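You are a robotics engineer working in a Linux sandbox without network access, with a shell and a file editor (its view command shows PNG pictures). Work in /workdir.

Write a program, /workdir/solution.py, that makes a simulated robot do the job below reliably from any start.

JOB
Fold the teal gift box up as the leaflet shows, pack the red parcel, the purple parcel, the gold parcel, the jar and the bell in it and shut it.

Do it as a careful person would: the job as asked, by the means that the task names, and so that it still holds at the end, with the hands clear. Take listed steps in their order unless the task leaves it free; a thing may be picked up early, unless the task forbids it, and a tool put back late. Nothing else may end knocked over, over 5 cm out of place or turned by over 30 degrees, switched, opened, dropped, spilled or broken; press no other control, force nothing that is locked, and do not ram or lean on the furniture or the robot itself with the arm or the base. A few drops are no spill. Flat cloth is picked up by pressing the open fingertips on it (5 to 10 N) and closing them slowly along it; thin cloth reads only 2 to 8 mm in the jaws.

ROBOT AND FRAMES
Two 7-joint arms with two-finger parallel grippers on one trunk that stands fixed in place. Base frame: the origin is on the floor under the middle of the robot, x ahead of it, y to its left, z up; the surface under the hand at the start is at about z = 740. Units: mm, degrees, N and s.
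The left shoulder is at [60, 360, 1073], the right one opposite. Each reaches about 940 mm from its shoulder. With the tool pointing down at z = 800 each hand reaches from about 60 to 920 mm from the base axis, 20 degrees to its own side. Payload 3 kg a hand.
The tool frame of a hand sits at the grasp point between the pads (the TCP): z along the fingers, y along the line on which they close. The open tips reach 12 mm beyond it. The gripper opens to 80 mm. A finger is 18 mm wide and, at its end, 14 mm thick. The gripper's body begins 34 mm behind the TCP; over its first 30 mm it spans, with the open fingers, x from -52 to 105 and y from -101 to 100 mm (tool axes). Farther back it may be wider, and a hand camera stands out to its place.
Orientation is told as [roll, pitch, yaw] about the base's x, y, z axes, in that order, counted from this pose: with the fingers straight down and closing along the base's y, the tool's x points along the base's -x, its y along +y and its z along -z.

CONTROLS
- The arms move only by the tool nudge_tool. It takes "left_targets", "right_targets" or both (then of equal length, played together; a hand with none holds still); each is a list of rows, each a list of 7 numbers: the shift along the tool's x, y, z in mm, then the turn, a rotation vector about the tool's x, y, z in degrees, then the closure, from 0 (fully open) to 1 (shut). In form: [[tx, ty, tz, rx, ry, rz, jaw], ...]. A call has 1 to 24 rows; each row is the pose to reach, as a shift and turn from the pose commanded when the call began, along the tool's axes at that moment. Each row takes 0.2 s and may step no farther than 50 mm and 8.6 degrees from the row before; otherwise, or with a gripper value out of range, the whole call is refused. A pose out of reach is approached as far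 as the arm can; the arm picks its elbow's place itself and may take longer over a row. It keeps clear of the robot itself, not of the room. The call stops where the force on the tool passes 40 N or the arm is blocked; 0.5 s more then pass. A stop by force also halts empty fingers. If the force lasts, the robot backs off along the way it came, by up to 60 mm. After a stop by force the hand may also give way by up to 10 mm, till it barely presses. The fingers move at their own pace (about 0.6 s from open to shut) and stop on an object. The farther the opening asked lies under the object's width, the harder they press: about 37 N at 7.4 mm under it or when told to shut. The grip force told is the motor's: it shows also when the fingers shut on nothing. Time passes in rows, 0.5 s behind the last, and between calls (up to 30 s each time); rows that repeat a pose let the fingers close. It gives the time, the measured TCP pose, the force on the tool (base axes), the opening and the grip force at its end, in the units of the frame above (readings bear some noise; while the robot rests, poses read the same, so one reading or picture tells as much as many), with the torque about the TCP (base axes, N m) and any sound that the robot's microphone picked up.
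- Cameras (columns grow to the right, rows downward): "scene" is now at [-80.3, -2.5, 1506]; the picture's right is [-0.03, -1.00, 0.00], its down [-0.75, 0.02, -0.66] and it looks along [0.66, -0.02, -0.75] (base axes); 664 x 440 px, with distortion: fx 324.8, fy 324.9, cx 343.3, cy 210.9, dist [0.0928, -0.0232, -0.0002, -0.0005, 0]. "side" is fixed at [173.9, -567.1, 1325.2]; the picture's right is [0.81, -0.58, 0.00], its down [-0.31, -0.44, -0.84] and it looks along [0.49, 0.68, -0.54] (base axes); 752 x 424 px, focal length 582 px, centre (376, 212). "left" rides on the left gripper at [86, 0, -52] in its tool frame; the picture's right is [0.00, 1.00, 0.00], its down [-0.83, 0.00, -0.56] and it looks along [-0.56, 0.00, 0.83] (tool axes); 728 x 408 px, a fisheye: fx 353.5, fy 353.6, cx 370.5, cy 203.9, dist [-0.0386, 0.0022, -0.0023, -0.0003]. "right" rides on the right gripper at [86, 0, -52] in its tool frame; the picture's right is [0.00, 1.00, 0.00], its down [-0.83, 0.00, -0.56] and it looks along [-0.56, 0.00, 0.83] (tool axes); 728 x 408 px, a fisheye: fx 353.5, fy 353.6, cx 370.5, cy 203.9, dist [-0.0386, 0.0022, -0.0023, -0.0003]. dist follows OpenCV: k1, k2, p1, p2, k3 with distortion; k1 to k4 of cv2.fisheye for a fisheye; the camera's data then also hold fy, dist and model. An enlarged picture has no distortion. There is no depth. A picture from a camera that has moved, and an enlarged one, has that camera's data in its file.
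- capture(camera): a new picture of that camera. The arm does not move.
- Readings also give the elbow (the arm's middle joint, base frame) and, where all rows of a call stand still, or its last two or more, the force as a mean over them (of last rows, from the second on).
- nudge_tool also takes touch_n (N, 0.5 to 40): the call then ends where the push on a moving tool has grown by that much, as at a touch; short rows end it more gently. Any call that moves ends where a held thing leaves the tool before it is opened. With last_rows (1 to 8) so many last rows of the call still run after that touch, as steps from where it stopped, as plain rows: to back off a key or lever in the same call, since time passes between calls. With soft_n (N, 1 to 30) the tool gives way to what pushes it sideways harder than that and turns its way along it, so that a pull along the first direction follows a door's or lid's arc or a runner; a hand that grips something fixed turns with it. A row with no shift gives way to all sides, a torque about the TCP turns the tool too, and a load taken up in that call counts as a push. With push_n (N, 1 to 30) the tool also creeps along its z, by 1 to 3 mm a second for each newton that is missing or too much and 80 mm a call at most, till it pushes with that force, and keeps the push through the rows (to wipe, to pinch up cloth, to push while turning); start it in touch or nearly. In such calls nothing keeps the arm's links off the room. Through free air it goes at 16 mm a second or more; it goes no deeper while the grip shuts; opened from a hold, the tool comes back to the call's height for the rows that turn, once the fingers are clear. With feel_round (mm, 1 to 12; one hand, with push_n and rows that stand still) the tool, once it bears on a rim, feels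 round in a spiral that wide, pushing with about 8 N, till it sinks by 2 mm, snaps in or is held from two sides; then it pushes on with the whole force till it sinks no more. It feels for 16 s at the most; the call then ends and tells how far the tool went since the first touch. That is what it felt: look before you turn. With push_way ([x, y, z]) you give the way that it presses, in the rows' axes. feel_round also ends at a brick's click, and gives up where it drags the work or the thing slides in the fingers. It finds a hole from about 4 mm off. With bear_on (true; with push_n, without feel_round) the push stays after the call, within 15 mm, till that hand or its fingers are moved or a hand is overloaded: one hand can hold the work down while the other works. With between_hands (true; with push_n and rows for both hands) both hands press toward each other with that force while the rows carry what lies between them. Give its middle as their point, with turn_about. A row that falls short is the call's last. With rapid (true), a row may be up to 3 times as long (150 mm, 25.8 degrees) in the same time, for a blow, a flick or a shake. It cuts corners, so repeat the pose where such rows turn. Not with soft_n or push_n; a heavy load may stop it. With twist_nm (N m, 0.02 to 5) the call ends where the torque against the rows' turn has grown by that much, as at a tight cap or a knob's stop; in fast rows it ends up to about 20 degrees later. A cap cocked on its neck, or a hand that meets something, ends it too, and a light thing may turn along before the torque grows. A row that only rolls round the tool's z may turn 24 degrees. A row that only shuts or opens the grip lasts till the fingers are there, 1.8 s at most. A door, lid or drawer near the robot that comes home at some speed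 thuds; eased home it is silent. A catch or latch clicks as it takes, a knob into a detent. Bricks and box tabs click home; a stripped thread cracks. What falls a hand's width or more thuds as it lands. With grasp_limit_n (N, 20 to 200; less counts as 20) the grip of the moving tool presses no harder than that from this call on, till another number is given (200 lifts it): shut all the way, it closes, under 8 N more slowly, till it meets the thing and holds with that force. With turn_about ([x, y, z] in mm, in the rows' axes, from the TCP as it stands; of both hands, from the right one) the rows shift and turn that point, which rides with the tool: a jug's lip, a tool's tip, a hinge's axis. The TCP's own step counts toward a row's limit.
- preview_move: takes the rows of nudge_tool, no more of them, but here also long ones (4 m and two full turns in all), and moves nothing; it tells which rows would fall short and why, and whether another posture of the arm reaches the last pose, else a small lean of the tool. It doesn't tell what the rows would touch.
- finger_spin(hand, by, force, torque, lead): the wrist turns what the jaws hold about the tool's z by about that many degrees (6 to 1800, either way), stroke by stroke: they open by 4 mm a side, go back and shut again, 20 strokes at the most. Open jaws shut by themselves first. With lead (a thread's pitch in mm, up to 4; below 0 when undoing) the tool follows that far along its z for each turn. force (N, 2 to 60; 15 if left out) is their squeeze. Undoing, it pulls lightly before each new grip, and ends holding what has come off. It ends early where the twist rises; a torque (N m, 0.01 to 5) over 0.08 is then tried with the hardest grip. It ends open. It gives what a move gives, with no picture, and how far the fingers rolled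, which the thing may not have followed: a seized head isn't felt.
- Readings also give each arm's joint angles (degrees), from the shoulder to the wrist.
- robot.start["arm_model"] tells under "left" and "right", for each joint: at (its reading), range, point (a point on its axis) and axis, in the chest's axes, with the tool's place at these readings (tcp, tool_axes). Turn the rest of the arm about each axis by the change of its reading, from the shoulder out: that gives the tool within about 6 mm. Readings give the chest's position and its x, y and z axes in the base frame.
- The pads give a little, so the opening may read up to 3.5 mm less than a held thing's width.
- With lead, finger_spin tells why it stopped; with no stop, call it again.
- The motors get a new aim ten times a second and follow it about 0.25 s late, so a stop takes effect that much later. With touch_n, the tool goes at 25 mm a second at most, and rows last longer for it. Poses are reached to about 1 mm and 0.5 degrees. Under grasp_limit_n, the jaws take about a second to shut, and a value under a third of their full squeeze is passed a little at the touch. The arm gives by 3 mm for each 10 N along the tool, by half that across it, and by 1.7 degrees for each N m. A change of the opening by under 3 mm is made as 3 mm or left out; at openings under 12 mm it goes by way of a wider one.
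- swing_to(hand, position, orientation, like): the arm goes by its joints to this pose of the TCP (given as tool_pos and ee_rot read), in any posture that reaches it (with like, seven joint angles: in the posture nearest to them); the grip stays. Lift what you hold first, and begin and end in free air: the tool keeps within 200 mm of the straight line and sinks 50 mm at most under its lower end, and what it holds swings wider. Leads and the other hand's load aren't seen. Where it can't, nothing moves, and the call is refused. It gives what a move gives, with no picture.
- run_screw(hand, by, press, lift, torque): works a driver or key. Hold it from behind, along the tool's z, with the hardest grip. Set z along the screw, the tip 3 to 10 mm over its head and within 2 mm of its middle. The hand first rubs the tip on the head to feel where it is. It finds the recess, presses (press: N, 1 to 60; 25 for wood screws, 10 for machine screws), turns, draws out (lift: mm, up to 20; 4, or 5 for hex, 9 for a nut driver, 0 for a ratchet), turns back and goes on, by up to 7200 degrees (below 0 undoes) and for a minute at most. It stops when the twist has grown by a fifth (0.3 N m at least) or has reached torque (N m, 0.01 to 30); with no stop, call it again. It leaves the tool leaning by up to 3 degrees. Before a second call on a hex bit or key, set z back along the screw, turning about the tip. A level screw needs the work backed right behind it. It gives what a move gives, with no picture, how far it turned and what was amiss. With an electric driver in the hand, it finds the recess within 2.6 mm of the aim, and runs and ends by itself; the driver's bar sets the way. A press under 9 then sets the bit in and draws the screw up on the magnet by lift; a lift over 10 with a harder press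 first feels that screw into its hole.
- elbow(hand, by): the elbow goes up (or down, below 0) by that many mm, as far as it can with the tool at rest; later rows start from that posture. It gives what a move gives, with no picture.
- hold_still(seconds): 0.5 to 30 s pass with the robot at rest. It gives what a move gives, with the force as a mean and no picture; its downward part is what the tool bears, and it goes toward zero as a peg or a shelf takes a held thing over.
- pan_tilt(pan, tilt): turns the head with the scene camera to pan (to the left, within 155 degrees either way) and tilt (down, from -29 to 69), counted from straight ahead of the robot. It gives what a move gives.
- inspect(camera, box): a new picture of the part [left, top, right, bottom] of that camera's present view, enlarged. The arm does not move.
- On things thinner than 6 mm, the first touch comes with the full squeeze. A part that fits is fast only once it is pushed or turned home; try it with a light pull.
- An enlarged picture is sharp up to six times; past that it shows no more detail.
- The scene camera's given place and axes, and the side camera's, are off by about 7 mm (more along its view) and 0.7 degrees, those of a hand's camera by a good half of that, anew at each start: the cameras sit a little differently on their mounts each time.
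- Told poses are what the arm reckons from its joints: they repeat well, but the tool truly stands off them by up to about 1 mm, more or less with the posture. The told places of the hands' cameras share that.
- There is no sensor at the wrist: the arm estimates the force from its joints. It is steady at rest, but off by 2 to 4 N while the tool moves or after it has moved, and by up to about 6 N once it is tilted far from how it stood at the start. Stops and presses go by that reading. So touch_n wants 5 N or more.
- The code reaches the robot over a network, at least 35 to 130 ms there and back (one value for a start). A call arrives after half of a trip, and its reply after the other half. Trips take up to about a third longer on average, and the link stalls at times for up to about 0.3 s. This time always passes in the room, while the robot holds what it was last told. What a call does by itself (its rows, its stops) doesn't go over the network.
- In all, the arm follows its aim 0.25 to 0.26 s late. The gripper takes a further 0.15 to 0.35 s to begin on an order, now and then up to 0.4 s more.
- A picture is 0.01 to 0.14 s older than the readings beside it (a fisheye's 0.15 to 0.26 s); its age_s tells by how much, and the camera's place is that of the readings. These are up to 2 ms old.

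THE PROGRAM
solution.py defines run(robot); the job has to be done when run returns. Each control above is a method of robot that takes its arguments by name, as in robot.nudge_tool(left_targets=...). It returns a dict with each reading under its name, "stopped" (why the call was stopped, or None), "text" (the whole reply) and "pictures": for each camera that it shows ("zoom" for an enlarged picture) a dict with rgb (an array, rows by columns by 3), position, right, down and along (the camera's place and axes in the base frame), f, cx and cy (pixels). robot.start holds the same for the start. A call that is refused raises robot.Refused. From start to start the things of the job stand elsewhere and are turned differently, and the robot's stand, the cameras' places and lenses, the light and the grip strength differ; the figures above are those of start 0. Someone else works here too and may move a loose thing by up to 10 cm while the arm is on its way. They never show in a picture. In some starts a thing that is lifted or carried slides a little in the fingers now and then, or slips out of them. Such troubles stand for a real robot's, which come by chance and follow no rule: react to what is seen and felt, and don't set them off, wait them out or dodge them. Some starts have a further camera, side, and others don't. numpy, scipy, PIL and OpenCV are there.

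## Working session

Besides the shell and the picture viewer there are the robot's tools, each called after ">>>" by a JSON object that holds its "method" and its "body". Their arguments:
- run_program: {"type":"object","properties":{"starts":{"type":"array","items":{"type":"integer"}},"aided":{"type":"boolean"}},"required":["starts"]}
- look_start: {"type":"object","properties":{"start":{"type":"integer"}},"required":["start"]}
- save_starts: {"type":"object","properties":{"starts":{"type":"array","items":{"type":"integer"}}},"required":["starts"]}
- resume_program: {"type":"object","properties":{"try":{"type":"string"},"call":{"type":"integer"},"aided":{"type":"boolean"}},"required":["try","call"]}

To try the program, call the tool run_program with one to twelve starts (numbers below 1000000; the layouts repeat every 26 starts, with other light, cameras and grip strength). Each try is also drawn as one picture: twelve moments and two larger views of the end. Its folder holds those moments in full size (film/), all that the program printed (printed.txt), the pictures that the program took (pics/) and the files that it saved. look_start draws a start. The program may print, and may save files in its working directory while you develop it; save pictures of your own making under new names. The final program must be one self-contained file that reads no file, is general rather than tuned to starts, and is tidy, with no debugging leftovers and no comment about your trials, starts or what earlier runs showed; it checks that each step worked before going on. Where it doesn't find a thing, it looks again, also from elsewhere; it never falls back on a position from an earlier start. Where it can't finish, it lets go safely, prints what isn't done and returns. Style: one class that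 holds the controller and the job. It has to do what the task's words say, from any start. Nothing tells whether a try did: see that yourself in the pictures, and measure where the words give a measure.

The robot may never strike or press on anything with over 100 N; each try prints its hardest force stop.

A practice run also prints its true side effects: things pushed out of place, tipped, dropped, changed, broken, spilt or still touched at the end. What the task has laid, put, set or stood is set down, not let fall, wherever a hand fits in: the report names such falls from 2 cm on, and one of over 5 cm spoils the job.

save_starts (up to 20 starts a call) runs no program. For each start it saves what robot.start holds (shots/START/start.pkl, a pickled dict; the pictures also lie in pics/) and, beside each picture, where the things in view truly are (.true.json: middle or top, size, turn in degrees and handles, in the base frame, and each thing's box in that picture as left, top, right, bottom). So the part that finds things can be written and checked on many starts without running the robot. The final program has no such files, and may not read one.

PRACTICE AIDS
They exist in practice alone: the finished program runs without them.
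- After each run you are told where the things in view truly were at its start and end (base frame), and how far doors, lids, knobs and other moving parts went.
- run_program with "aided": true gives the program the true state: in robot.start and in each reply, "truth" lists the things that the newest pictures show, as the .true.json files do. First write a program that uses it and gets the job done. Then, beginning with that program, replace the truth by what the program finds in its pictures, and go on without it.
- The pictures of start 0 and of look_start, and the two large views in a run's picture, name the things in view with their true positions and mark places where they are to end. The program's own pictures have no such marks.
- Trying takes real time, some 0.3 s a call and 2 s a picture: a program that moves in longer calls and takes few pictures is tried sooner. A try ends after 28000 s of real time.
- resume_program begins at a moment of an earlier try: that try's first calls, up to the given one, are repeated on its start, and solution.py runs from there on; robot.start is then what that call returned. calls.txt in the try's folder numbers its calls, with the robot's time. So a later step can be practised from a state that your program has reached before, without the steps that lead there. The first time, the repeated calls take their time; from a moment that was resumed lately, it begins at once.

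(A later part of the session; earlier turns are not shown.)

```bash
cd /workdir && ls && wc -l src/*.py final.py && cat src/a_head.py src/b_init.py
```

```text
__pycache__
arm.py
c2.py
c3.py
c4.py
c5.py
c6.py
can.py
dev.py
f
final.py
fold.py
lib.py
m
mock.py
p
pics
prim.py
q
runs
shots
solution.py
src
start0
tools
trace.pkl
view
   134 src/a_head.py
    21 src/b_init.py
   202 src/c_see.py
    91 src/d_table.py
   169 src/e_move.py
    95 src/f_find.py
   105 src/f_place.py
   173 src/g_sides.py
    97 src/h_front.py
   103 src/i_lid.py
   212 src/j_pack.py
   117 src/k_shut.py
    25 src/z_run.py
  1544 final.py
  3088 total
"""Fold the teal gift box, pack five presents into it and shut it.

Lengths are in mm and angles in degrees. The box frame has its origin on the table under the
middle of the box's base, u along the front wall, v toward the lid and z up. For the work the
blank is turned so that the lid points away from the robot; u then points to the robot's right.
A waypoint is (TCP position, tool axes, jaw opening) in the base frame.
"""
import re

import cv2
import numpy as np
from scipy.optimize import least_squares, minimize
from scipy.spatial.transform import Rotation

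TABLE, TABLE_THICKNESS, LEAFLET_SLOPE = 740.0, 25.0, 0.35
CELL = 4
GRID = np.dstack(np.mgrid[100:1200:CELL, -600:900:CELL, TABLE:TABLE + 1][..., 0]).astype(float)
U, V, Z = np.eye(3)
DOWN = np.diag([-1.0, 1.0, -1.0])
HAND = {-1: 'left', 1: 'right'}
END = {-1: 'front', 1: 'back'}
SHOULDER = {-1: np.array([60.0, 360.0]), 1: np.array([60.0, -360.0])}
PARKED = {-1: np.array([480.0, 540.0, 1050.0]), 1: np.array([480.0, -540.0, 1050.0])}
TIP, PAD, VERTICAL_REACH, SWIVEL, BATCH, CARRY = 12, 9, 785, 33, 21, 56
HAND_BODY = [(x, y, z) for y in range(-100, 101, 25) for x, z in ((-19, -35), (19, -35), (-30, -100), (30, -100))]
HAND_BODY += [(x, y, z) for x in (-52, 108) for y in (-15, 15) for z in (-42, -80)]
CORNER_APPROACH = (45, 45), (10, 25), (6, 5), (6, 0)

SIDE_U, SIDE_HEIGHT, EAR_V = 121.5, 44.5, 71.0
FRONT_V, BACK_V, LID_V, FLAP_V = -74.0, 74.2, 119.3, 257.5
WING_U, WING_WIDTH = 116.4, 34.5

# Each panel: its parent and its outline on the flat blank, anticlockwise, the crease first.
PANELS = {
    'base': (None, [(-121.5, -74), (121.5, -74), (121.5, 74.2), (-121.5, 74.2)]),
    'front wall': ('base', [(121.5, -74), (-121.5, -74), (-121.5, -119), (121.5, -119)]),
    'wall top': ('front wall', [(118, -119), (-118, -119), (-118, -126), (118, -126)]),
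    'inner wall': ('wall top', [(117.5, -126), (-117.5, -126), (-116, -168.5), (116, -168.5)]),
    'back wall': ('base', [(-121, 74.2), (121, 74.2), (121, 119.3), (-121, 119.3)]),
    'lid': ('back wall', [(-116.4, 119.3), (116.4, 119.3), (116.4, 257.5), (-116.4, 257.5)]),
    'flap': ('lid', [(-110.5, 257.5), (110.5, 257.5), (99.5, 294), (-99.5, 294)]),
    'right side': ('base', [(121.5, 71), (121.5, -71), (165.7, -71), (165.7, 71)]),
    'right front ear': ('right side', [(164.5, -71), (124, -71), (124, -128.5), (154, -128.5),
                                       (164.5, -108)]),
    'right back ear': ('right side', [(124, 71), (164.5, 71), (164.5, 105), (154, 124.5),
                                      (124, 124.5)]),
    'right wing': ('lid', [(116.4, 250.5), (116.4, 126), (126, 130.5), (136, 141), (145, 153),
                           (152.5, 167), (152.5, 236)]),
}
PANELS.update({name.replace('right', 'left'): (parent.replace('right', 'left'),
                                               [(-u, v) for u, v in ring[1::-1] + ring[:1:-1]])
               for name, (parent, ring) in PANELS.items() if 'right' in name})


def check(condition, trouble):
    if not condition:
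        raise RuntimeError(trouble)


def vec(*parts):
    return np.array(parts, float)


def sin(angle):
    return np.sin(np.radians(angle))


def cos(angle):
    return np.cos(np.radians(angle))


def unit(vectors):
    return vectors / np.linalg.norm(vectors, axis=-1, keepdims=True)


def turn(axis, angle):
    return Rotation.from_rotvec(np.radians(angle) * np.asarray(axis, float)).as_matrix()


def tool(yaw, lean=0):
    """Tool axes: fingers down, leant about the jaws' line (below 0: camera down), then yawed."""
    return turn(Z, yaw) @ turn(V, lean) @ DOWN


def solid(*rings):
    """Points round a body of revolution, from (radius, height) pairs."""
    return np.array([(r * cos(a), r * sin(a), z) for r, z in rings for a in range(0, 360, 20)])


def raised(waypoint, by):
    return (waypoint[0] + by * Z, *waypoint[1:])


def patch(half_width, near, far, height):
    """Points that cover a level rectangle of the box frame."""
    return np.array([(u, v, height) for u in np.linspace(-half_width, half_width, 15)
                     for v in np.linspace(near, far, int((far - near) / 30) + 2)])


def beyond(value, low, high):
    """How far a value lies outside a range."""
    return abs(value - np.clip(value, low, high))


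# Where the box should lie for each stage: the room that it and the hands need, how far in from
# the table's edge, the best x and y, and for points (hand, u, v) how far from that shoulder.
FOLDING = dict(zone=np.r_[patch(245, -115, 115, 20), patch(152, -170, 296, 0)],
               depth=(60, 135), ideal=(490, 190),
               reach={(1, 0, 0): (0, 795), (-1, -105, -123): (250, 900)})
LIDDING = dict(zone=np.r_[patch(135, -90, 296, 0), patch(255, 150, 290, 20)],
               depth=(45, 260), ideal=(490, 180), reach={(1, 0, 200): (0, 910)})
PACKING = dict(zone=np.r_[patch(155, -80, 100, 0), patch(215, 100, 250, 30),
                          patch(120, 200, 290, 170)],
               depth=(80, 260), ideal=(490, 150), reach={(1, 0, 6): (0, 780)})
SHUTTING = dict(zone=np.r_[patch(170, -130, 130, 0), patch(120, 200, 290, 150)],
                depth=(70, 260), ideal=(490, 190),
                reach={(1, 0, 0): (0, 815), (-1, 15, 85): (0, 675)})
# The open box as blocks that a hand keeps clear of: their middles (u, v) and half sizes.
BOX = {'left wall': ((-121.5, 0), (3, 76, 47)), 'right wall': ((121.5, 0), (3, 76, 47)),
       'front wall': ((0, -71), (123, 5, 47)), 'back wall': ((0, 85), (123, 15, 47)),
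       'lid': ((0, 165), (142, 65, 165))}
PARCEL = np.array([(x, y, z) for x in (-49, 49) for y in (-23.5, 23.5) for z in (5, 33)], float)
# Each present: its shape; its hue, hue range and least saturation; its width where it is held,
# the fingertips' height there and the opening that holds it gently; in the box, the u
# where it comes down, the u to which it pushes, and its final u and v.
PRESENTS = {
    'red parcel': (PARCEL, (0, 22, 0.55), (50, 19, 46), (-72, -72, -72, 6)),
    'purple parcel': (PARCEL, (300, 38, 0.45), (50, 19, 46), (-4, -10, -4, 6)),
    'gold parcel': (PARCEL, (41, 18, 0.56), (50, 19, 46), (65, 35.5, 73, 6)),
    'jar': (solid((18, 2), (19.5, 30), (18, 33)), (108, 48, 0.22), (41, 17, 37), (22, 22, 22, -19)),
    'bell': (solid((19, 2), (18, 9), (14, 19), (4, 33)), (38, 18, 0.55), (12, 26, 3), (22, 22, 22, 30)),
}


class GiftBoxJob:
    """Sees the box and the presents, moves the two arms and does the job."""

    def __init__(self, robot):
        self.robot = robot
        self.state = robot.start
        self.arms = {hand: robot.start['arm_model'][name] for hand, name in HAND.items()}
        self.aim = {hand: self.measured(hand) for hand in HAND}
        self.place = vec(0, 0, 0)
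        self.angle = dict.fromkeys(PANELS, 0.0)
        self.support = {}
        self.things = {}
        self.packed = {}
        self.floor = dict.fromkeys(HAND, 1.0)
        self.overview = self.edge = self.table_end = None
        self.clicks = 0
        self.mount = {camera: np.zeros(6) for camera in ('scene', 'left', 'right')}
        self.outline = {name: np.array([(u, v, 0) for u, v in ring], float)
                        for name, (_, ring) in PANELS.items()}
        self.rim = self.sample_rim()
```

```bash
cd /workdir && cat src/c_see.py src/d_table.py src/e_move.py
```

```text
    # ------------------------------------------------------------------ cameras

    def camera(self, view):
        """A view's place and axes (as rows), corrected for how the camera sits on its mount."""
        axes = np.array([view['right'], view['down'], view['along']], float)
        error = self.mount[view['camera']]
        return view['position'] + error[:3] @ axes, turn(error[3:], -1) @ axes

    def project(self, view, points):
        origin, axes = self.camera(view)
        x, y, z = np.moveaxis((points - origin) @ axes.T, -1, 0)
        k = view.get('dist')
        if view.get('model') == 'fisheye':
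            radius = np.hypot(x, y) + 1e-9
            off = np.minimum(np.arctan2(radius, z), 1.5)
            gain = off * np.polyval([*k[::-1], 1], off * off) / radius
            x, y = x * gain, y * gain
        else:
            x, y = np.clip(np.array([x, y]) / np.maximum(z, 1), -1.4, 1.4)
            if k is not None:
                r2 = x * x + y * y
                gain = 1 + r2 * (k[0] + r2 * (k[1] + r2 * k[4]))
                x, y = (x * gain + 2 * k[2] * x * y + k[3] * (r2 + 2 * x * x),
                        y * gain + 2 * k[3] * x * y + k[2] * (r2 + 2 * y * y))
        return np.stack([view['f'] * x + view['cx'],
                         view.get('fy', view['f']) * y + view['cy']], -1)

    def sample(self, view, image, points):
        """The image's values at a two-dimensional array of points in the room."""
        pixels = self.project(view, points).astype(np.float32)
        return cv2.remap(image, pixels, None, cv2.INTER_LINEAR)

    @staticmethod
    def as_view(camera, picture):
        """A picture with its camera's name and two measures of teal: a contrast and a share."""
        red, green, blue = np.moveaxis(
            cv2.GaussianBlur(picture['rgb'].astype(np.float32), (0, 0), 0.6), -1, 0)
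        contrast = np.minimum(green, blue) - red
        return dict(picture, camera=camera, teal=np.dstack([contrast, contrast / (green + 25)]))

    def take(self, camera, points=None):
        """A new view; with points, enlarged to show just these."""
        if points is None:
            return self.as_view(camera, self.robot.capture(camera=camera)['pictures'][camera])
        pixels = self.project(self.overview, points)
        size = vec(*self.overview['rgb'].shape[1::-1])
        low, high = np.maximum(pixels.min(0) - 12, 0), np.minimum(pixels.max(0) + 12, size)
        reply = self.robot.inspect(camera=camera, box=[int(c) for c in (*low, *high)])
        return self.as_view(camera, reply['pictures']['zoom'])

    def cover(self, view, gain, bodies):
        """The sum of a gain image over the picture of some convex bodies."""
        hulls = [cv2.convexHull(np.int32(self.project(view, body) * 16)) for body in bodies]
        corners = np.vstack(hulls)[:, 0] // 16
        low = np.maximum(corners.min(0) - 2, 0)
        part = gain[low[1]:max(corners[:, 1].max() + 3, 0), low[0]:max(corners[:, 0].max() + 3, 0)]
        if not part.size:
            return 0.0
        mask = np.zeros(part.shape, np.uint8)
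        for hull in hulls:
            cv2.fillConvexPoly(mask, np.int32(hull - 16 * low), 1, shift=4)
        return float((part * mask).sum())

    @staticmethod
    def climb(score, guess, steps):
        """The (x, y, yaw) near a guess that scores best."""
        simplex = guess + np.vstack([np.zeros(3), np.diag(steps)])
        best = minimize(lambda place: -score(place), guess, method='Nelder-Mead', options=dict(
            initial_simplex=simplex, xatol=0.2, fatol=np.inf, maxfev=150))
        return best.x

    # ------------------------------------------------------------------ seeing the box

    def frames(self, place, angle):
        """For each panel, the turn and shift that take it from the flat blank into the room."""
        frames = {None: (turn(Z, place[2]), vec(place[0], place[1], TABLE + 1.5))}
        for name, (parent, _) in PANELS.items():
            axes, shift = frames[parent]
            start, end = self.outline[name][:2]
            fold = turn(unit(end - start), angle[name])
            frames[name] = axes @ fold, shift + axes @ (start - fold @ start)
        return frames

    def panels(self, place):
        frames = self.frames(place, self.angle)
        return [ring @ frames[name][0].T + frames[name][1] for name, ring in self.outline.items()]

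    def within(self, name, points):
        ring = self.outline[name]
        inward = np.cross(Z, np.roll(ring, -1, 0) - ring)
        return (points @ inward.T >= (ring * inward).sum(1)).all(-1)

    def sample_rim(self):
        """Points along the panels' edges: panel, place, outward way, and whether it is a cut."""
        rim = []
        for index, (name, ring) in enumerate(self.outline.items()):
            for start, end in zip(ring, np.roll(ring, -1, 0)):
                count = int(np.linalg.norm(end - start) / 6)
                outward = unit(np.cross(end - start, Z))
                for point in np.linspace(start, end, count + 1, endpoint=False)[1:]:
                    cut = not any(self.within(other, point + outward) for other in PANELS)
                    rim.append((index, point, outward, cut))
        return [np.array(column) for column in zip(*rim)]

    def edges(self, view, frames):
        """Where a view should show teal ending: panel, point and the way out of the teal."""
        index, flat, outward, cut = self.rim
        origin = self.camera(view)[0]
        axes, shifts = (np.array([frames[name][i] for name in PANELS])[index] for i in (0, 1))
        points = np.einsum('nij,nj->ni', axes, flat) + shifts
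        outward = np.einsum('nij,nj->ni', axes, outward)
        facing = (unit(origin - points) * axes[..., 2]).sum(1)
        points += 1.5 * np.sign(facing)[:, None] * axes[..., 2]
        back = unit(origin - points)
        across = unit(np.cross(np.cross(axes[..., 2], outward), back))
        across *= np.sign((across * outward).sum(1))[:, None]
        hidden, backed = np.zeros((2, len(points)), bool)
        for number, name in enumerate(PANELS):
            panel_axes, shift = frames[name]
            eye = (origin - shift) @ panel_axes
            for offset, flags in ((-2.0, hidden), (3.0, backed)):
                ray = (points + offset * across - origin) @ panel_axes
                reach = -eye[2] / np.where(ray[:, 2], ray[:, 2], 1e-9)
                hit = self.within(name, eye + reach[:, None] * ray) & (index != number)
                flags |= hit & (reach > 0) & ((reach < 1) | (flags is backed))
        lined = cut & ((outward * back).sum(1) > 0.4)
        seen = ~hidden & (lined | ~backed) & (abs(facing) > 0.2)
        return index[seen], points[seen], across[seen]

    def offsets(self, view, points, across, radius):
        """How far out from each point the teal truly ends; nan where it doesn't nearby."""
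        steps = np.arange(-radius - 2, radius + 2.1, 0.5)
        profile = self.sample(view, view['teal'], points[:, None] + steps[:, None] * across[:, None])
        contrast, share = np.moveaxis(profile, -1, 0)
        drop = contrast[:, 2:-6] + contrast[:, 3:-5] - contrast[:, 5:-3] - contrast[:, 6:-2]
        inner, outer = share[:, :-8], np.minimum(share[:, 7:-1], share[:, 8:])
        ends = (inner > 0.25) & (outer < np.minimum(inner - 0.2, 0.3)) & (outer != 0)
        ends[:, 1:-1] &= (drop[:, 1:-1] >= drop[:, :-2]) & (drop[:, 1:-1] > drop[:, 2:])
        ends[:, [0, -1]] = False
        best = np.where(ends, abs(steps[4:-4]), np.inf).argmin(1).clip(1, drop.shape[1] - 2)
        rows = np.arange(len(points))
        before, peak, after = (drop[rows, best + i] for i in (-1, 0, 1))
        fine = 0.25 * (after - before) / np.maximum(2 * peak - before - after, 1e-3)
        return np.where(ends[rows, best], steps[4:-4][best] + fine, np.nan)

    def moves_with(self, name):
        """For each panel, whether it turns with this panel's crease."""
        moving = {None: False}
        for other, (parent, _) in PANELS.items():
            moving[other] = other == name or moving[parent]
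        return np.array([moving[other] for other in PANELS])

    def fit(self, views, free, radii, mounts=False, ignored=()):
        """Fit the box's place, the free creases and, if asked, the cameras' mounts to the edges."""
        cameras = list(self.mount) if mounts else []
        spread = vec(50, 50, 20, *[12] * len(free), *[5, 5, 5, 0.5, 0.5, 0.5] * len(cameras))
        moved = np.r_[np.zeros(3 + len(free)), *(self.mount[camera] for camera in cameras)]
        trusted = sum(map(self.moves_with, ignored), np.zeros(len(PANELS))) == 0
        for radius in radii:
            frames = self.frames(self.place, self.angle)
            normal, pull = np.diag(spread ** -2), -moved * spread ** -2
            found, expected = np.zeros((2, len(PANELS)))
            for view in views:
                index, points, across = self.edges(view, frames)
                gap = self.offsets(view, points, across, radius)
                np.add.at(found, index, abs(gap) < 1.5)
                np.add.at(expected, index, 1)

                def swing(pivot):
                    return np.radians(np.cross(points - pivot, across))

                slopes = [across[:, :2], swing(frames[None][1])[:, 2]]
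                for name in free:
                    axes, shift = frames[name]
                    start, end = self.outline[name][:2] @ axes.T + shift
                    slopes.append(swing(start) @ unit(end - start) * self.moves_with(name)[index])
                origin, axes = self.camera(view)
                slopes += [-np.c_[across @ axes.T, swing(origin) @ axes.T] * (view['camera'] == c)
                           for c in cameras]
                slopes = np.column_stack(slopes)
                weight = np.nan_to_num(0.3 / (1 + (3 * gap / radius) ** 2) ** 2) * trusted[index]
                normal += slopes.T * weight @ slopes
                pull += slopes.T * weight @ np.nan_to_num(gap)
            step = np.linalg.solve(normal, pull)
            moved += step
            self.place = self.place + step[:3]
            for name, change in zip(free, step[3:]):
                self.angle[name] += change
            for camera, change in zip(cameras, step[3 + len(free):].reshape(-1, 6)):
                self.mount[camera] += change
        self.support = dict(zip(PANELS, found))
        return found.sum(), expected.sum()

    def search_box(self, view, guesses):
        """Move the box's place to where its shape covers the most teal and the least wood."""
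        gain = np.interp(view['teal'][..., 1], (-0.25, -0.1, 0.2, 0.35), (-1, -0.2, -0.2, 1))

        def score(place):
            return self.cover(view, gain, self.panels(place))

        self.place = self.climb(score, max(guesses, key=score), (15, 15, 5))

    # ------------------------------------------------------------------ seeing the table

    def survey(self):
        """From the overview: the table's front edge, its right end and what stands in the way."""
        xs, ys = GRID[:, 0, 0], GRID[0, :, 1]
        colour = self.sample(self.overview, self.overview['rgb'], GRID).astype(np.float32)
        warmth = np.log((colour[..., 0] + 8) / (colour[..., 2] + 8))
        light = colour.mean(-1)
        near = abs(ys - self.place[1]) < 330
        beside = (abs(xs - self.place[0]) < 150)[:, None] & near & (warmth > 0.1)
        warmth -= np.median(warmth[beside])
        light /= np.median(light[beside])
        wood = (warmth > -0.18) & (light > 0.8)
        lower_rim = xs[(wood[:, near].mean(1) > 0.3).argmax()] - CELL / 2
        eye = self.camera(self.overview)[0]
        self.edge = lower_rim + (lower_rim - eye[0]) * TABLE_THICKNESS / (eye[2] - TABLE)
        top = abs(xs - self.edge - 250) < 240
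        grey = (np.median(warmth[top], 0) < -0.18) | (np.median(light[top], 0) < 0.4)
        self.table_end = ys[grey & (ys < self.place[1] - 300)].max(initial=ys[0])
        leftmost = max(panel[:, 1].max() for panel in self.panels(self.place))
        taken = ((warmth < -0.15) | (light < 0.5))[abs(xs - self.edge - 170) < 150].sum(0) * CELL > 16
        free = ys[taken & (ys > leftmost + 25)].min(initial=leftmost + 165) - 15
        self.things['left side'] = vec(self.edge, free + 500, 0), vec(900, 500, 60), 0
        paper = (warmth < -0.2) & (light > 0.8) & (self.sample(
            self.overview, self.overview['teal'], GRID)[..., 1] < 0.2)
        paper &= (abs(xs - self.edge - 450) < 150)[:, None] & (ys > self.table_end + 30)
        paper = cv2.morphologyEx(np.uint8(paper), cv2.MORPH_OPEN, np.ones((3, 3), np.uint8))
        labels = cv2.connectedComponents(paper)[1]
        ahead = labels[:, near][paper[:, near] > 0]
        if ahead.size:
            sheet = np.float32(GRID[labels == np.bincount(ahead).argmax(), :2])
            hull = cv2.approxPolyDP(cv2.convexHull(sheet), 6, True)[:, 0]
            start, end = min(zip(hull, np.roll(hull, -1, 0)), key=lambda e: e[1][1] - e[0][1])
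            yaw = np.degrees(np.arctan2(end[0] - start[0], start[1] - end[1]))
            middle = (start + end) / 2 + 200 * vec(cos(yaw), sin(yaw))
            half = vec(203, np.linalg.norm(end - start) / 2 + 5, 270)
            self.things['leaflet'] = vec(*middle, yaw), half, LEAFLET_SLOPE

    def clearance(self, points, but=()):
        """How far each point keeps from the things that stand on the table."""
        gaps = []
        for name, (place, half, slope) in self.things.items():
            if name not in but:
                local = (points - vec(*place[:2], TABLE)) @ turn(Z, place[2])
                local[..., 0] -= slope * local[..., 2]
                gaps.append((abs(local) - half).max(-1))
        return np.min(gaps, 0)

    @staticmethod
    def likeness(view, name):
        """For each pixel, 1 where it has a present's colour, 0 on a glint and -1 elsewhere."""
        hue, hue_range, least = PRESENTS[name][1]
        image = cv2.GaussianBlur(view['rgb'].astype(np.float32), (0, 0), 0.7)
        tone, saturation, _ = np.moveaxis(cv2.cvtColor(image + 3, cv2.COLOR_RGB2HSV), -1, 0)
        off = abs((tone - hue + 180) % 360 - 180)
        match = np.minimum((saturation - least) * 12, (hue_range - off) / 4)
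        return np.where((image.max(-1) > 240) & (match < 0), 0, np.clip(match, -1, 1))

    @staticmethod
    def body(name, place, lift=0):
        return PRESENTS[name][0] @ turn(Z, place[2]).T + vec(*place[:2], TABLE + lift)

    def match_present(self, name, view, gain, guesses, lift=0):
        """Where a present covers the most of its colour, and the share of it that is seen."""
        distance = np.linalg.norm(vec(*guesses[0][:2], TABLE) - view['position'])
        soft = cv2.GaussianBlur(gain, (0, 0), 2 * view['f'] / distance)

        def score(place):
            return self.cover(view, soft, [self.body(name, place, lift)])

        place = self.climb(score, self.climb(score, max(guesses, key=score), (8, 8, 12)), (2, 2, 3))
        seen, full = (self.cover(view, image, [self.body(name, place, lift)])
                      for image in (gain > 0, np.ones_like(gain)))
        return place, seen / max(full, 1)

    def search_present(self, name, view, region):
        """The likeliest place of a present in a region of the table, or None."""
        gain = self.likeness(view, name)
        if name == 'bell' and 'gold parcel' in self.things:
            hull = self.project(view, self.body('gold parcel', self.things['gold parcel'][0], 2))
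            cv2.fillConvexPoly(gain, cv2.convexHull(np.int32(hull)), -1)
        size = int(PRESENTS[name][0][:, 0].max() * 1.6 / CELL) | 1
        plan = cv2.blur(np.maximum(self.sample(view, gain, GRID + 20 * Z), 0), (size, size))
        x, y, _ = GRID[np.unravel_index((plan * region).argmax(), plan.shape)]
        place, share = self.match_present(name, view, gain,
                                          [vec(x, y, yaw) for yaw in range(0, 180, 15)])
        return place if share > 0.4 else None

    def note_present(self, name, place):
        self.things[name] = place, abs(PRESENTS[name][0]).max(0), 0


    # ------------------------------------------------------------------ moving

    def reading(self, hand, name):
        return np.array(self.state[f'{HAND[hand]}_{name}'], float)

    def opening(self, hand):
        return float(self.reading(hand, 'gripper_width'))

    def squeeze(self, hand):
        return float(self.reading(hand, 'grip_force'))

    def measured(self, hand):
        axes = Rotation.from_euler('xyz', self.reading(hand, 'ee_rot'), degrees=True).as_matrix()
        return self.reading(hand, 'tool_pos'), axes @ DOWN, self.opening(hand)

    def at(self, point, axes, opening, way=U, reach=0, up=0):
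        """The waypoint that brings a point of the hand to a point in the box frame.

        The hand's point lies `up` above the fingertips and `reach` from their middle, along
        whichever of the tool's x and y lies nearer to `way`.
        """
        along = way @ axes[:, :2]
        index = abs(along).argmax()
        offset = np.sign(along[index]) * reach * axes[:, index] + (TIP - up) * axes[:, 2]
        box = turn(Z, self.place[2])
        return vec(*self.place[:2], TABLE) + box @ (point - offset), box @ axes, opening

    @staticmethod
    def tilt_and_yaw(hand, axes):
        """Tool axes as a tilt and a yaw, the yaw counted within that wrist's range."""
        axis = np.cross(axes[:, 2], Z)
        size = np.linalg.norm(axis)
        tilt = axis / max(size, 1e-9) * np.degrees(np.arctan2(size, -axes[2, 2]))
        level = turn(tilt, -1) @ axes @ DOWN
        least = 65 * hand - 175
        yaw = np.degrees(np.arctan2(level[1, 0], level[0, 0]))
        return vec(*tilt[:2], (yaw - least) % 360 + least)

    def between(self, hand, start, end, count):
        """Even steps from one waypoint to another; the jaws get their order at once."""
        ends = [np.r_[position, self.tilt_and_yaw(hand, axes)] for position, axes, _ in (start, end)]
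        return [(part[:3], turn((*part[3:5], 0), 1) @ tool(part[5]), end[2])
                for part in np.linspace(*ends, count + 1)]

    def rows(self, ways, step, swing):
        """The hands' ways, cut into rows that are short enough and played together."""
        rows = {hand: [self.aim[hand]] for hand in ways}
        for ends in zip(*ways.values()):
            count = 1
            for hand, end in zip(ways, ends):
                turns = Rotation.from_matrix([axes for _, axes, _ in
                                              self.between(hand, rows[hand][-1], end, 8)])
                rate = 8 * np.degrees((turns[:-1].inv() * turns[1:]).magnitude().max())
                length = np.linalg.norm(end[0] - rows[hand][-1][0])
                count = max(count, int(max(rate / swing, length / step) + 0.999))
            for hand, end in zip(ways, ends):
                rows[hand] += self.between(hand, rows[hand][-1], end, count)[1:]
        return {hand: row[1:] for hand, row in rows.items()}

    def nudge(self, rows, **options):
        targets = {}
        for hand, row in rows.items():
            origin, frame, _ = self.aim[hand]
            targets[f'{HAND[hand]}_targets'] = [
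                np.r_[(position - origin) @ frame,
                      Rotation.from_matrix(frame.T @ axes).as_rotvec(degrees=True),
                      np.clip(1 - opening / 80, 0, 1)].tolist() for position, axes, opening in row]
        self.state = self.robot.nudge_tool(**targets, **options)
        self.clicks += self.state['text'].count('click')
        halted = self.state['stopped'] or 'short by' in self.state['text']
        for hand, row in rows.items():
            self.aim[hand] = (*self.measured(hand)[:2], row[-1][2]) if halted else row[-1]

    def move(self, ways, step=40, swing=8.2, holding=False, **options):
        """Take each hand through its waypoints, all at the same pace.

        A stop is a trouble, unless card that was only being pushed has slid off the fingers.
        """
        rows = self.rows(ways, step, swing)
        while any(rows.values()):
            batch = {hand: row[:BATCH] for hand, row in rows.items()}
            self.nudge(batch, **options)
            stop, done = self.state['stopped'], BATCH
            if stop:
                check('left the tool' in stop and not holding, stop)
                done = max(int(re.search(r'\d+|$', stop).group() or 1) - 1, 1)
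            else:
                check(all(np.linalg.norm(self.aim[hand][0] - row[-1][0]) < 15
                          for hand, row in batch.items()), 'a pose is out of reach')
            rows = self.rows({hand: row[done:] for hand, row in rows.items()}, step, swing + 0.2)

    def go(self, hand, *waypoints, **options):
        self.move({hand: waypoints}, **options)

    def lower(self, hand, waypoint):
        """Feel down to a waypoint; tells how far over it the hand has met something.

        The force reading wavers in motion, so a touch counts only if it comes twice at one height.
        """
        met = np.inf
        while True:
            self.nudge(self.rows({hand: [waypoint]}, 3, 8), touch_n=9)
            over, stop = self.aim[hand][0][2] - waypoint[0][2], self.state['stopped']
            check('left the tool' not in (stop or ''), stop)
            if not stop or over < 1 or met - over < 2:
                return max(over, 0)
            met = over

    def wait(self, seconds):
        self.state = self.robot.hold_still(seconds=seconds)

    def rise(self, hand, height):
        position = self.aim[hand][0]
        self.go(hand, raised(self.aim[hand], max(TABLE + height - position[2], 0)))

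    def set_elbow(self, hand, swivel=0):
        """Stand an elbow upright or swing it outward by an angle, while the hand stays."""
        position, axes, _ = self.aim[hand]
        arm, joints = self.arms[hand], self.reading(hand, 'joint angles')

        def misfit(angles):
            frame, shift, points = np.eye(3), vec(*self.state['chest position']), []
            for point, axis, change in zip(arm['point'], arm['axis'], angles - arm['at']):
                points.append(frame @ point + shift)
                frame = frame @ turn(axis, change)
                shift = points[-1] - frame @ point
            line = unit(points[4] - points[0])
            aside = turn(line, hand * swivel) @ unit(np.cross(line, Z))
            return np.r_[frame @ arm['tcp'] + shift - position, (points[3] - points[0]) @ aside / 5,
                         200 * (frame @ np.transpose(arm['tool_axes']) - axes).ravel()]

        way = position[:2] - SHOULDER[hand]
        heading = hand * np.degrees(np.arctan2(way[1], way[0]))
        seed = vec(heading - 1.6 * swivel, 10 + swivel, 2 * swivel, joints[3], -swivel, 55, 0)
        seed[6] = min(range(-200, 120, 20), key=lambda roll: abs(misfit(np.r_[seed[:6], roll])).sum())
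        like = least_squares(misfit, seed, bounds=np.transpose(arm['range']), max_nfev=25).x
        if abs(like - joints).max() > 12:
            orientation = Rotation.from_matrix(axes @ DOWN).as_euler('xyz', degrees=True)
            self.state = self.robot.swing_to(hand=HAND[hand], position=position.tolist(),
                                             orientation=orientation.tolist(), like=like.tolist())

    def park(self, *hands):
        """Take hands up and out of the head camera's view of the table."""
        self.move({hand: [raised(self.aim[hand], max(TABLE + 240 - self.aim[hand][0][2], 0)),
                          (PARKED[hand], tool(0), 80)] for hand in hands})
        for hand in hands:
            self.set_elbow(hand)

    def back_off(self, *hands):
        """Loosen the grips and draw the hands out of the work."""
        for hand in hands:
            position, axes, opening = self.measured(hand)
            if position[2] < TABLE + 280:
                loose = position + 2 * Z, axes, min(opening + 8, 80)
                self.aim[hand] = position, axes, opening
                drawn = (position - 45 * axes[:, 2] + 25 * Z, *loose[1:])
                self.nudge(self.rows({hand: [loose] * 3 + [drawn, raised(drawn, 50)]}, 20, 8))
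                self.aim[hand] = self.measured(hand)

    def attempt(self, step, *arguments):
        """Run a step; if it goes wrong, say so and back off."""
        try:
            step(*arguments)
        except (RuntimeError, self.robot.Refused) as trouble:
            print(f'{step.__name__}: {trouble}')
            self.back_off(*HAND)
            return False
        return True
```

```bash
cd /workdir && cat src/f_find.py src/f_place.py
```

```text
    # ------------------------------------------------------------------ finding the box

    def views(self):
        """The box enlarged by the head camera, and seen by the hands that are near it."""
        views = [self.take('scene', np.vstack(self.panels(self.place)))]
        return views + [self.take(HAND[hand]) for hand in HAND if np.linalg.norm(
            self.aim[hand][0] - vec(*self.place[:2], TABLE)) < 480]

    def find_blank(self):
        """Search the whole table for the flat blank."""
        self.overview = self.take('scene')
        teal = self.sample(self.overview, self.overview['teal'], GRID)[..., 1] > 0.33
        teal = cv2.morphologyEx(np.uint8(teal), cv2.MORPH_OPEN, np.ones((5, 5), np.uint8))
        check(teal.sum() * CELL ** 2 > 8000, 'the box is not in sight')
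        self.place = np.median(GRID[teal > 0], 0) * (1, 1, 0)
        self.search_box(self.overview, self.around(90, range(-180, 180, 15)))

    def around(self, distance, turns):
        shifts = range(-distance, distance + 1, 30)
        return [self.place + (x, y, yaw) for x in shifts for y in shifts for yaw in turns]

    def match_box(self, views, creases):
        """Fit the place, then each crease within its range; tells the share of edges found."""
        self.fit(views, [], (16, 12, 8, 5), ignored=creases)
        for name, (low, high) in creases.items():
            def support(angle):
                frames = self.frames(self.place, {**self.angle, name: angle})
                gaps = np.concatenate([self.offsets(view, *self.edges(view, frames)[1:], 3)
                                       for view in views])
                return np.nansum(1 - (gaps / 3) ** 2) - abs(angle - self.angle[name]) / 20

            self.angle[name] = max(np.linspace(low, high, int((high - low) / 4) + 1), key=support)
        found, expected = self.fit(views, list(creases), (5, 4, 3, 3))
        return found / max(expected, 100)

    def distance(self, place):
        """How far the box is from a place, a degree counting as 3 mm."""
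        return np.linalg.norm((self.place - place) * (1, 1, 3))

    def look(self, creases=None):
        """Measure the box's place and some creases anew; tells how far the box has moved."""
        before, angle = self.place, dict(self.angle)
        fits = [(self.match_box(self.views(), creases or {}), self.place, self.angle)]
        if fits[0][0] < 0.45:
            self.place, self.angle, self.overview = before, angle, self.take('scene')
            self.search_box(self.overview, self.around(120, range(-36, 37, 12)))
            if self.distance(fits[0][1]) > 12:
                fits.append((self.match_box(self.views(), creases or {}), self.place, self.angle))
        share, self.place, self.angle = max(fits, key=lambda fit: fit[0])
        check(share > 0.2, 'the box is not seen well')
        return self.distance(before)

    def confirm(self):
        """Look once more, just before a touch, that the box is still where it was measured."""
        before = self.place
        check(self.look() < 9, 'the box has been moved')
        self.place = before

    def shift_box(self, along):
        self.place = self.place + along * vec(cos(self.place[2]), sin(self.place[2]), 0)

    def hover(self, ways, creases=None, swivel=0):
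        """Bring hands to waypoints over the box, and measure it from there."""
        self.move({hand: [waypoint] * 2 for hand, waypoint in ways.items()})
        for hand in ways:
            self.set_elbow(hand, swivel)
        check(self.look(creases) < 35, 'the box has been moved')

    @staticmethod
    def reachable(hand, point):
        """The nearest point at which that hand can point down with ease."""
        way = point[:2] - SHOULDER[hand]
        return vec(*SHOULDER[hand] + unit(way) * np.clip(np.linalg.norm(way), 350, 750), point[2])

    def calibrate(self):
        """Find the flat blank, and from its edges how the three cameras sit on their mounts."""
        self.park(*HAND)
        self.find_blank()
        middle = np.vstack(self.panels(self.place)).mean(0) + 260 * Z
        views = self.views()[:1]
        self.go(-1, *[(self.reachable(-1, middle), tool(20, 20), 80)] * 2)
        views.append(self.take('left'))
        self.move({hand: [(self.reachable(hand, middle + shift), tool(yaw, lean), 80)] * 2
                   for hand, shift, yaw, lean in ((-1, vec(45, 130, 0), -110, 0),
                                                  (1, vec(-30, -270, 0), 80, -8))})
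        views += [self.take('left'), self.take('right')]
        for error in self.mount.values():
            error[:] = 0
        self.fit(views, [], (24, 18, 12, 8, 6, 4, 3, 3), mounts=True)
        for view in views:
            gaps = self.offsets(view, *self.edges(view, self.frames(self.place, self.angle))[1:], 3)
            check((abs(gaps) < 1.5).mean() > 0.25, 'the views of the box disagree')
        check(all(abs(error / (20, 20, 20, 2.5, 2.5, 2.5)).max() < 1
                  for error in self.mount.values()), 'the box has moved meanwhile')

    # ------------------------------------------------------------------ placing the box

    def zone_margin(self, zone, places):
        """How far points given in the box frame keep from other things, at each place."""
        return np.array([self.clearance(zone @ turn(Z, yaw).T + vec(x, y, TABLE), [*BOX, *self.packed]).min()
                         for x, y, yaw in places])

    @staticmethod
    def stretch(hand, u, v, places):
        """How far a point of the box is from a shoulder, at each place."""
        x, y, yaw = np.transpose(places)
        return np.hypot(x + u * cos(yaw) - v * sin(yaw) - SHOULDER[hand][0],
                        y + u * sin(yaw) + v * cos(yaw) - SHOULDER[hand][1])

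    def handiest(self, grips, *places, v=0):
        """Of some pairs of hand and u, the first that is in easy reach at all these places."""
        return min(grips, key=lambda grip: beyond(self.stretch(*grip, v, places), 335, 765).max())

    def best_place(self, zone, depth, ideal, reach):
        """The place that suits a stage best; the box's own one, if that is nearly as good."""
        places = np.array([self.place] + [(x, y, -90) for x in self.edge + np.arange(depth[0], depth[1] + 1, 5)
                                          for y in range(0, 440, 8)])
        cost = (10 * np.maximum(14 - self.zone_margin(zone, places), 0)
                + 8 * (beyond(places[:, 0] - self.edge, *depth) + beyond(places[:, 2], -94, -86))
                + 0.3 * np.linalg.norm(places[:, :2] - ideal, axis=1)
                + sum(4 * beyond(self.stretch(*point, places), *span) for point, span in reach.items()))
        best = places[cost.argmin()]
        return self.place if cost[0] < cost.min() + 45 or self.distance(best) < 14 else best

    def path_to(self, goal, hand, side):
        """Places from the box's own to a goal, bowed so as to keep clear of other things."""
        count = int(max(abs(goal[2] - self.place[2]) / 6, self.distance(goal) / 25)) + 2
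        share = np.linspace(0, 1, count + 1)[1:, None]
        zone = self.rim[1][self.rim[3]]

        def cost(path):
            cramp = np.maximum(330 - self.stretch(hand, side * SIDE_U, 0, path), 0)
            brush = np.maximum(20 - self.zone_margin(zone, path), 0)
            overhang = np.maximum(self.edge + 50 - path[:, 0], 0)
            detour = abs(np.diff([self.place, *path], axis=0))
            return (5 * brush + cramp + overhang).sum() + 0.1 * detour.sum()

        return min((self.place + (goal - self.place) * share + sin(180 * share) * (dx, dy, 0)
                    for dx in range(-120, 61, 30) for dy in range(-60, 91, 30)), key=cost)

    def drag(self, hand, side, goal):
        """Hold the blank by a raised side and take it to a place."""
        def pose(out, height, opening):
            return self.at(vec(side * (SIDE_U + out), 0, height), tool(90 * hand), opening)

        angle = self.hover_side(hand, side)
        check(angle > 36, f'the {HAND[side]} side lies too flat')
        middle = SIDE_HEIGHT * cos(angle) / 2 - 4
        self.go(hand, pose(middle, 55, 64))
        self.confirm()
        self.go(hand, pose(middle, 36, 64), pose(middle, 14, 64))
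        self.go(hand, *[pose(middle * share, height, 0) for share, height in (
            (0.8, 14), (0.6, 14), (0.4, 17), (0.2, 21), (0, 25), (0, 28))])
        check(1.2 < self.opening(hand) < 7, 'the side is not in the grip')
        waypoints = []
        for self.place in self.path_to(goal, hand, side):
            waypoints.append(pose(0, 31, 0))
        self.go(hand, *waypoints, pose(0, 27, 0), pose(0, 25, 0), step=25, holding=True)
        self.go(hand, pose(0, 25, 40), pose(0, 25, 40), pose(0, 100, 40))
        self.shift_box(-5 * side * (angle < 75))
        self.angle[f'{HAND[side]} side'] = max(angle, 59)

    def at_front(self, hand, height, opening):
        return self.at(vec(60 * hand, FRONT_V + 3.4, height), tool(90 + 90 * hand, -8), opening)

    def take_tray(self, hand, height):
        """Grip the tray by its locked front wall, with the fingertips at a height."""
        opening = 21 if self.packed else 30
        self.hover({hand: self.at_front(hand, 110, opening)})
        self.go(hand, self.at_front(hand, 55, opening))
        self.confirm()
        self.go(hand, self.at_front(hand, height + 2, opening), *[self.at_front(hand, height, 0)] * 3)
        check(7 < self.opening(hand) < 12, 'the front wall is not in the grip')

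    def slide(self, hand, goal):
        """Hold the tray by its front wall and take it to a place."""
        self.take_tray(hand, 26)
        self.place = goal
        self.go(hand, self.at_front(hand, 27, 0), self.at_front(hand, 26, 0), step=16, swing=3, holding=True)
        self.go(hand, *[self.at_front(hand, height, 21) for height in (25.5, 25.5, 25.5, 85)])

    def settle(self, stage):
        """See where everything stands now, and move the box till it lies well for a stage."""
        for _ in range(4):
            self.park(*HAND)
            self.look()
            self.search_presents()
            sides = [side for side in HAND if self.angle[f'{HAND[side]} side'] > 36]
            goal = self.best_place(**stage)
            if goal is self.place or not sides:
                return
            if self.clicks:
                hand, _ = self.handiest([(1, 60), (-1, -60)], self.place, goal, v=FRONT_V)
                self.slide(hand, goal)
            else:
                hand, u = self.handiest([(way * side, side * SIDE_U) for way in (1, -1) for side in sides],
                                        self.place, goal)
                self.drag(hand, np.sign(u), goal)
        check(False, 'the box does not stay in its place')
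```

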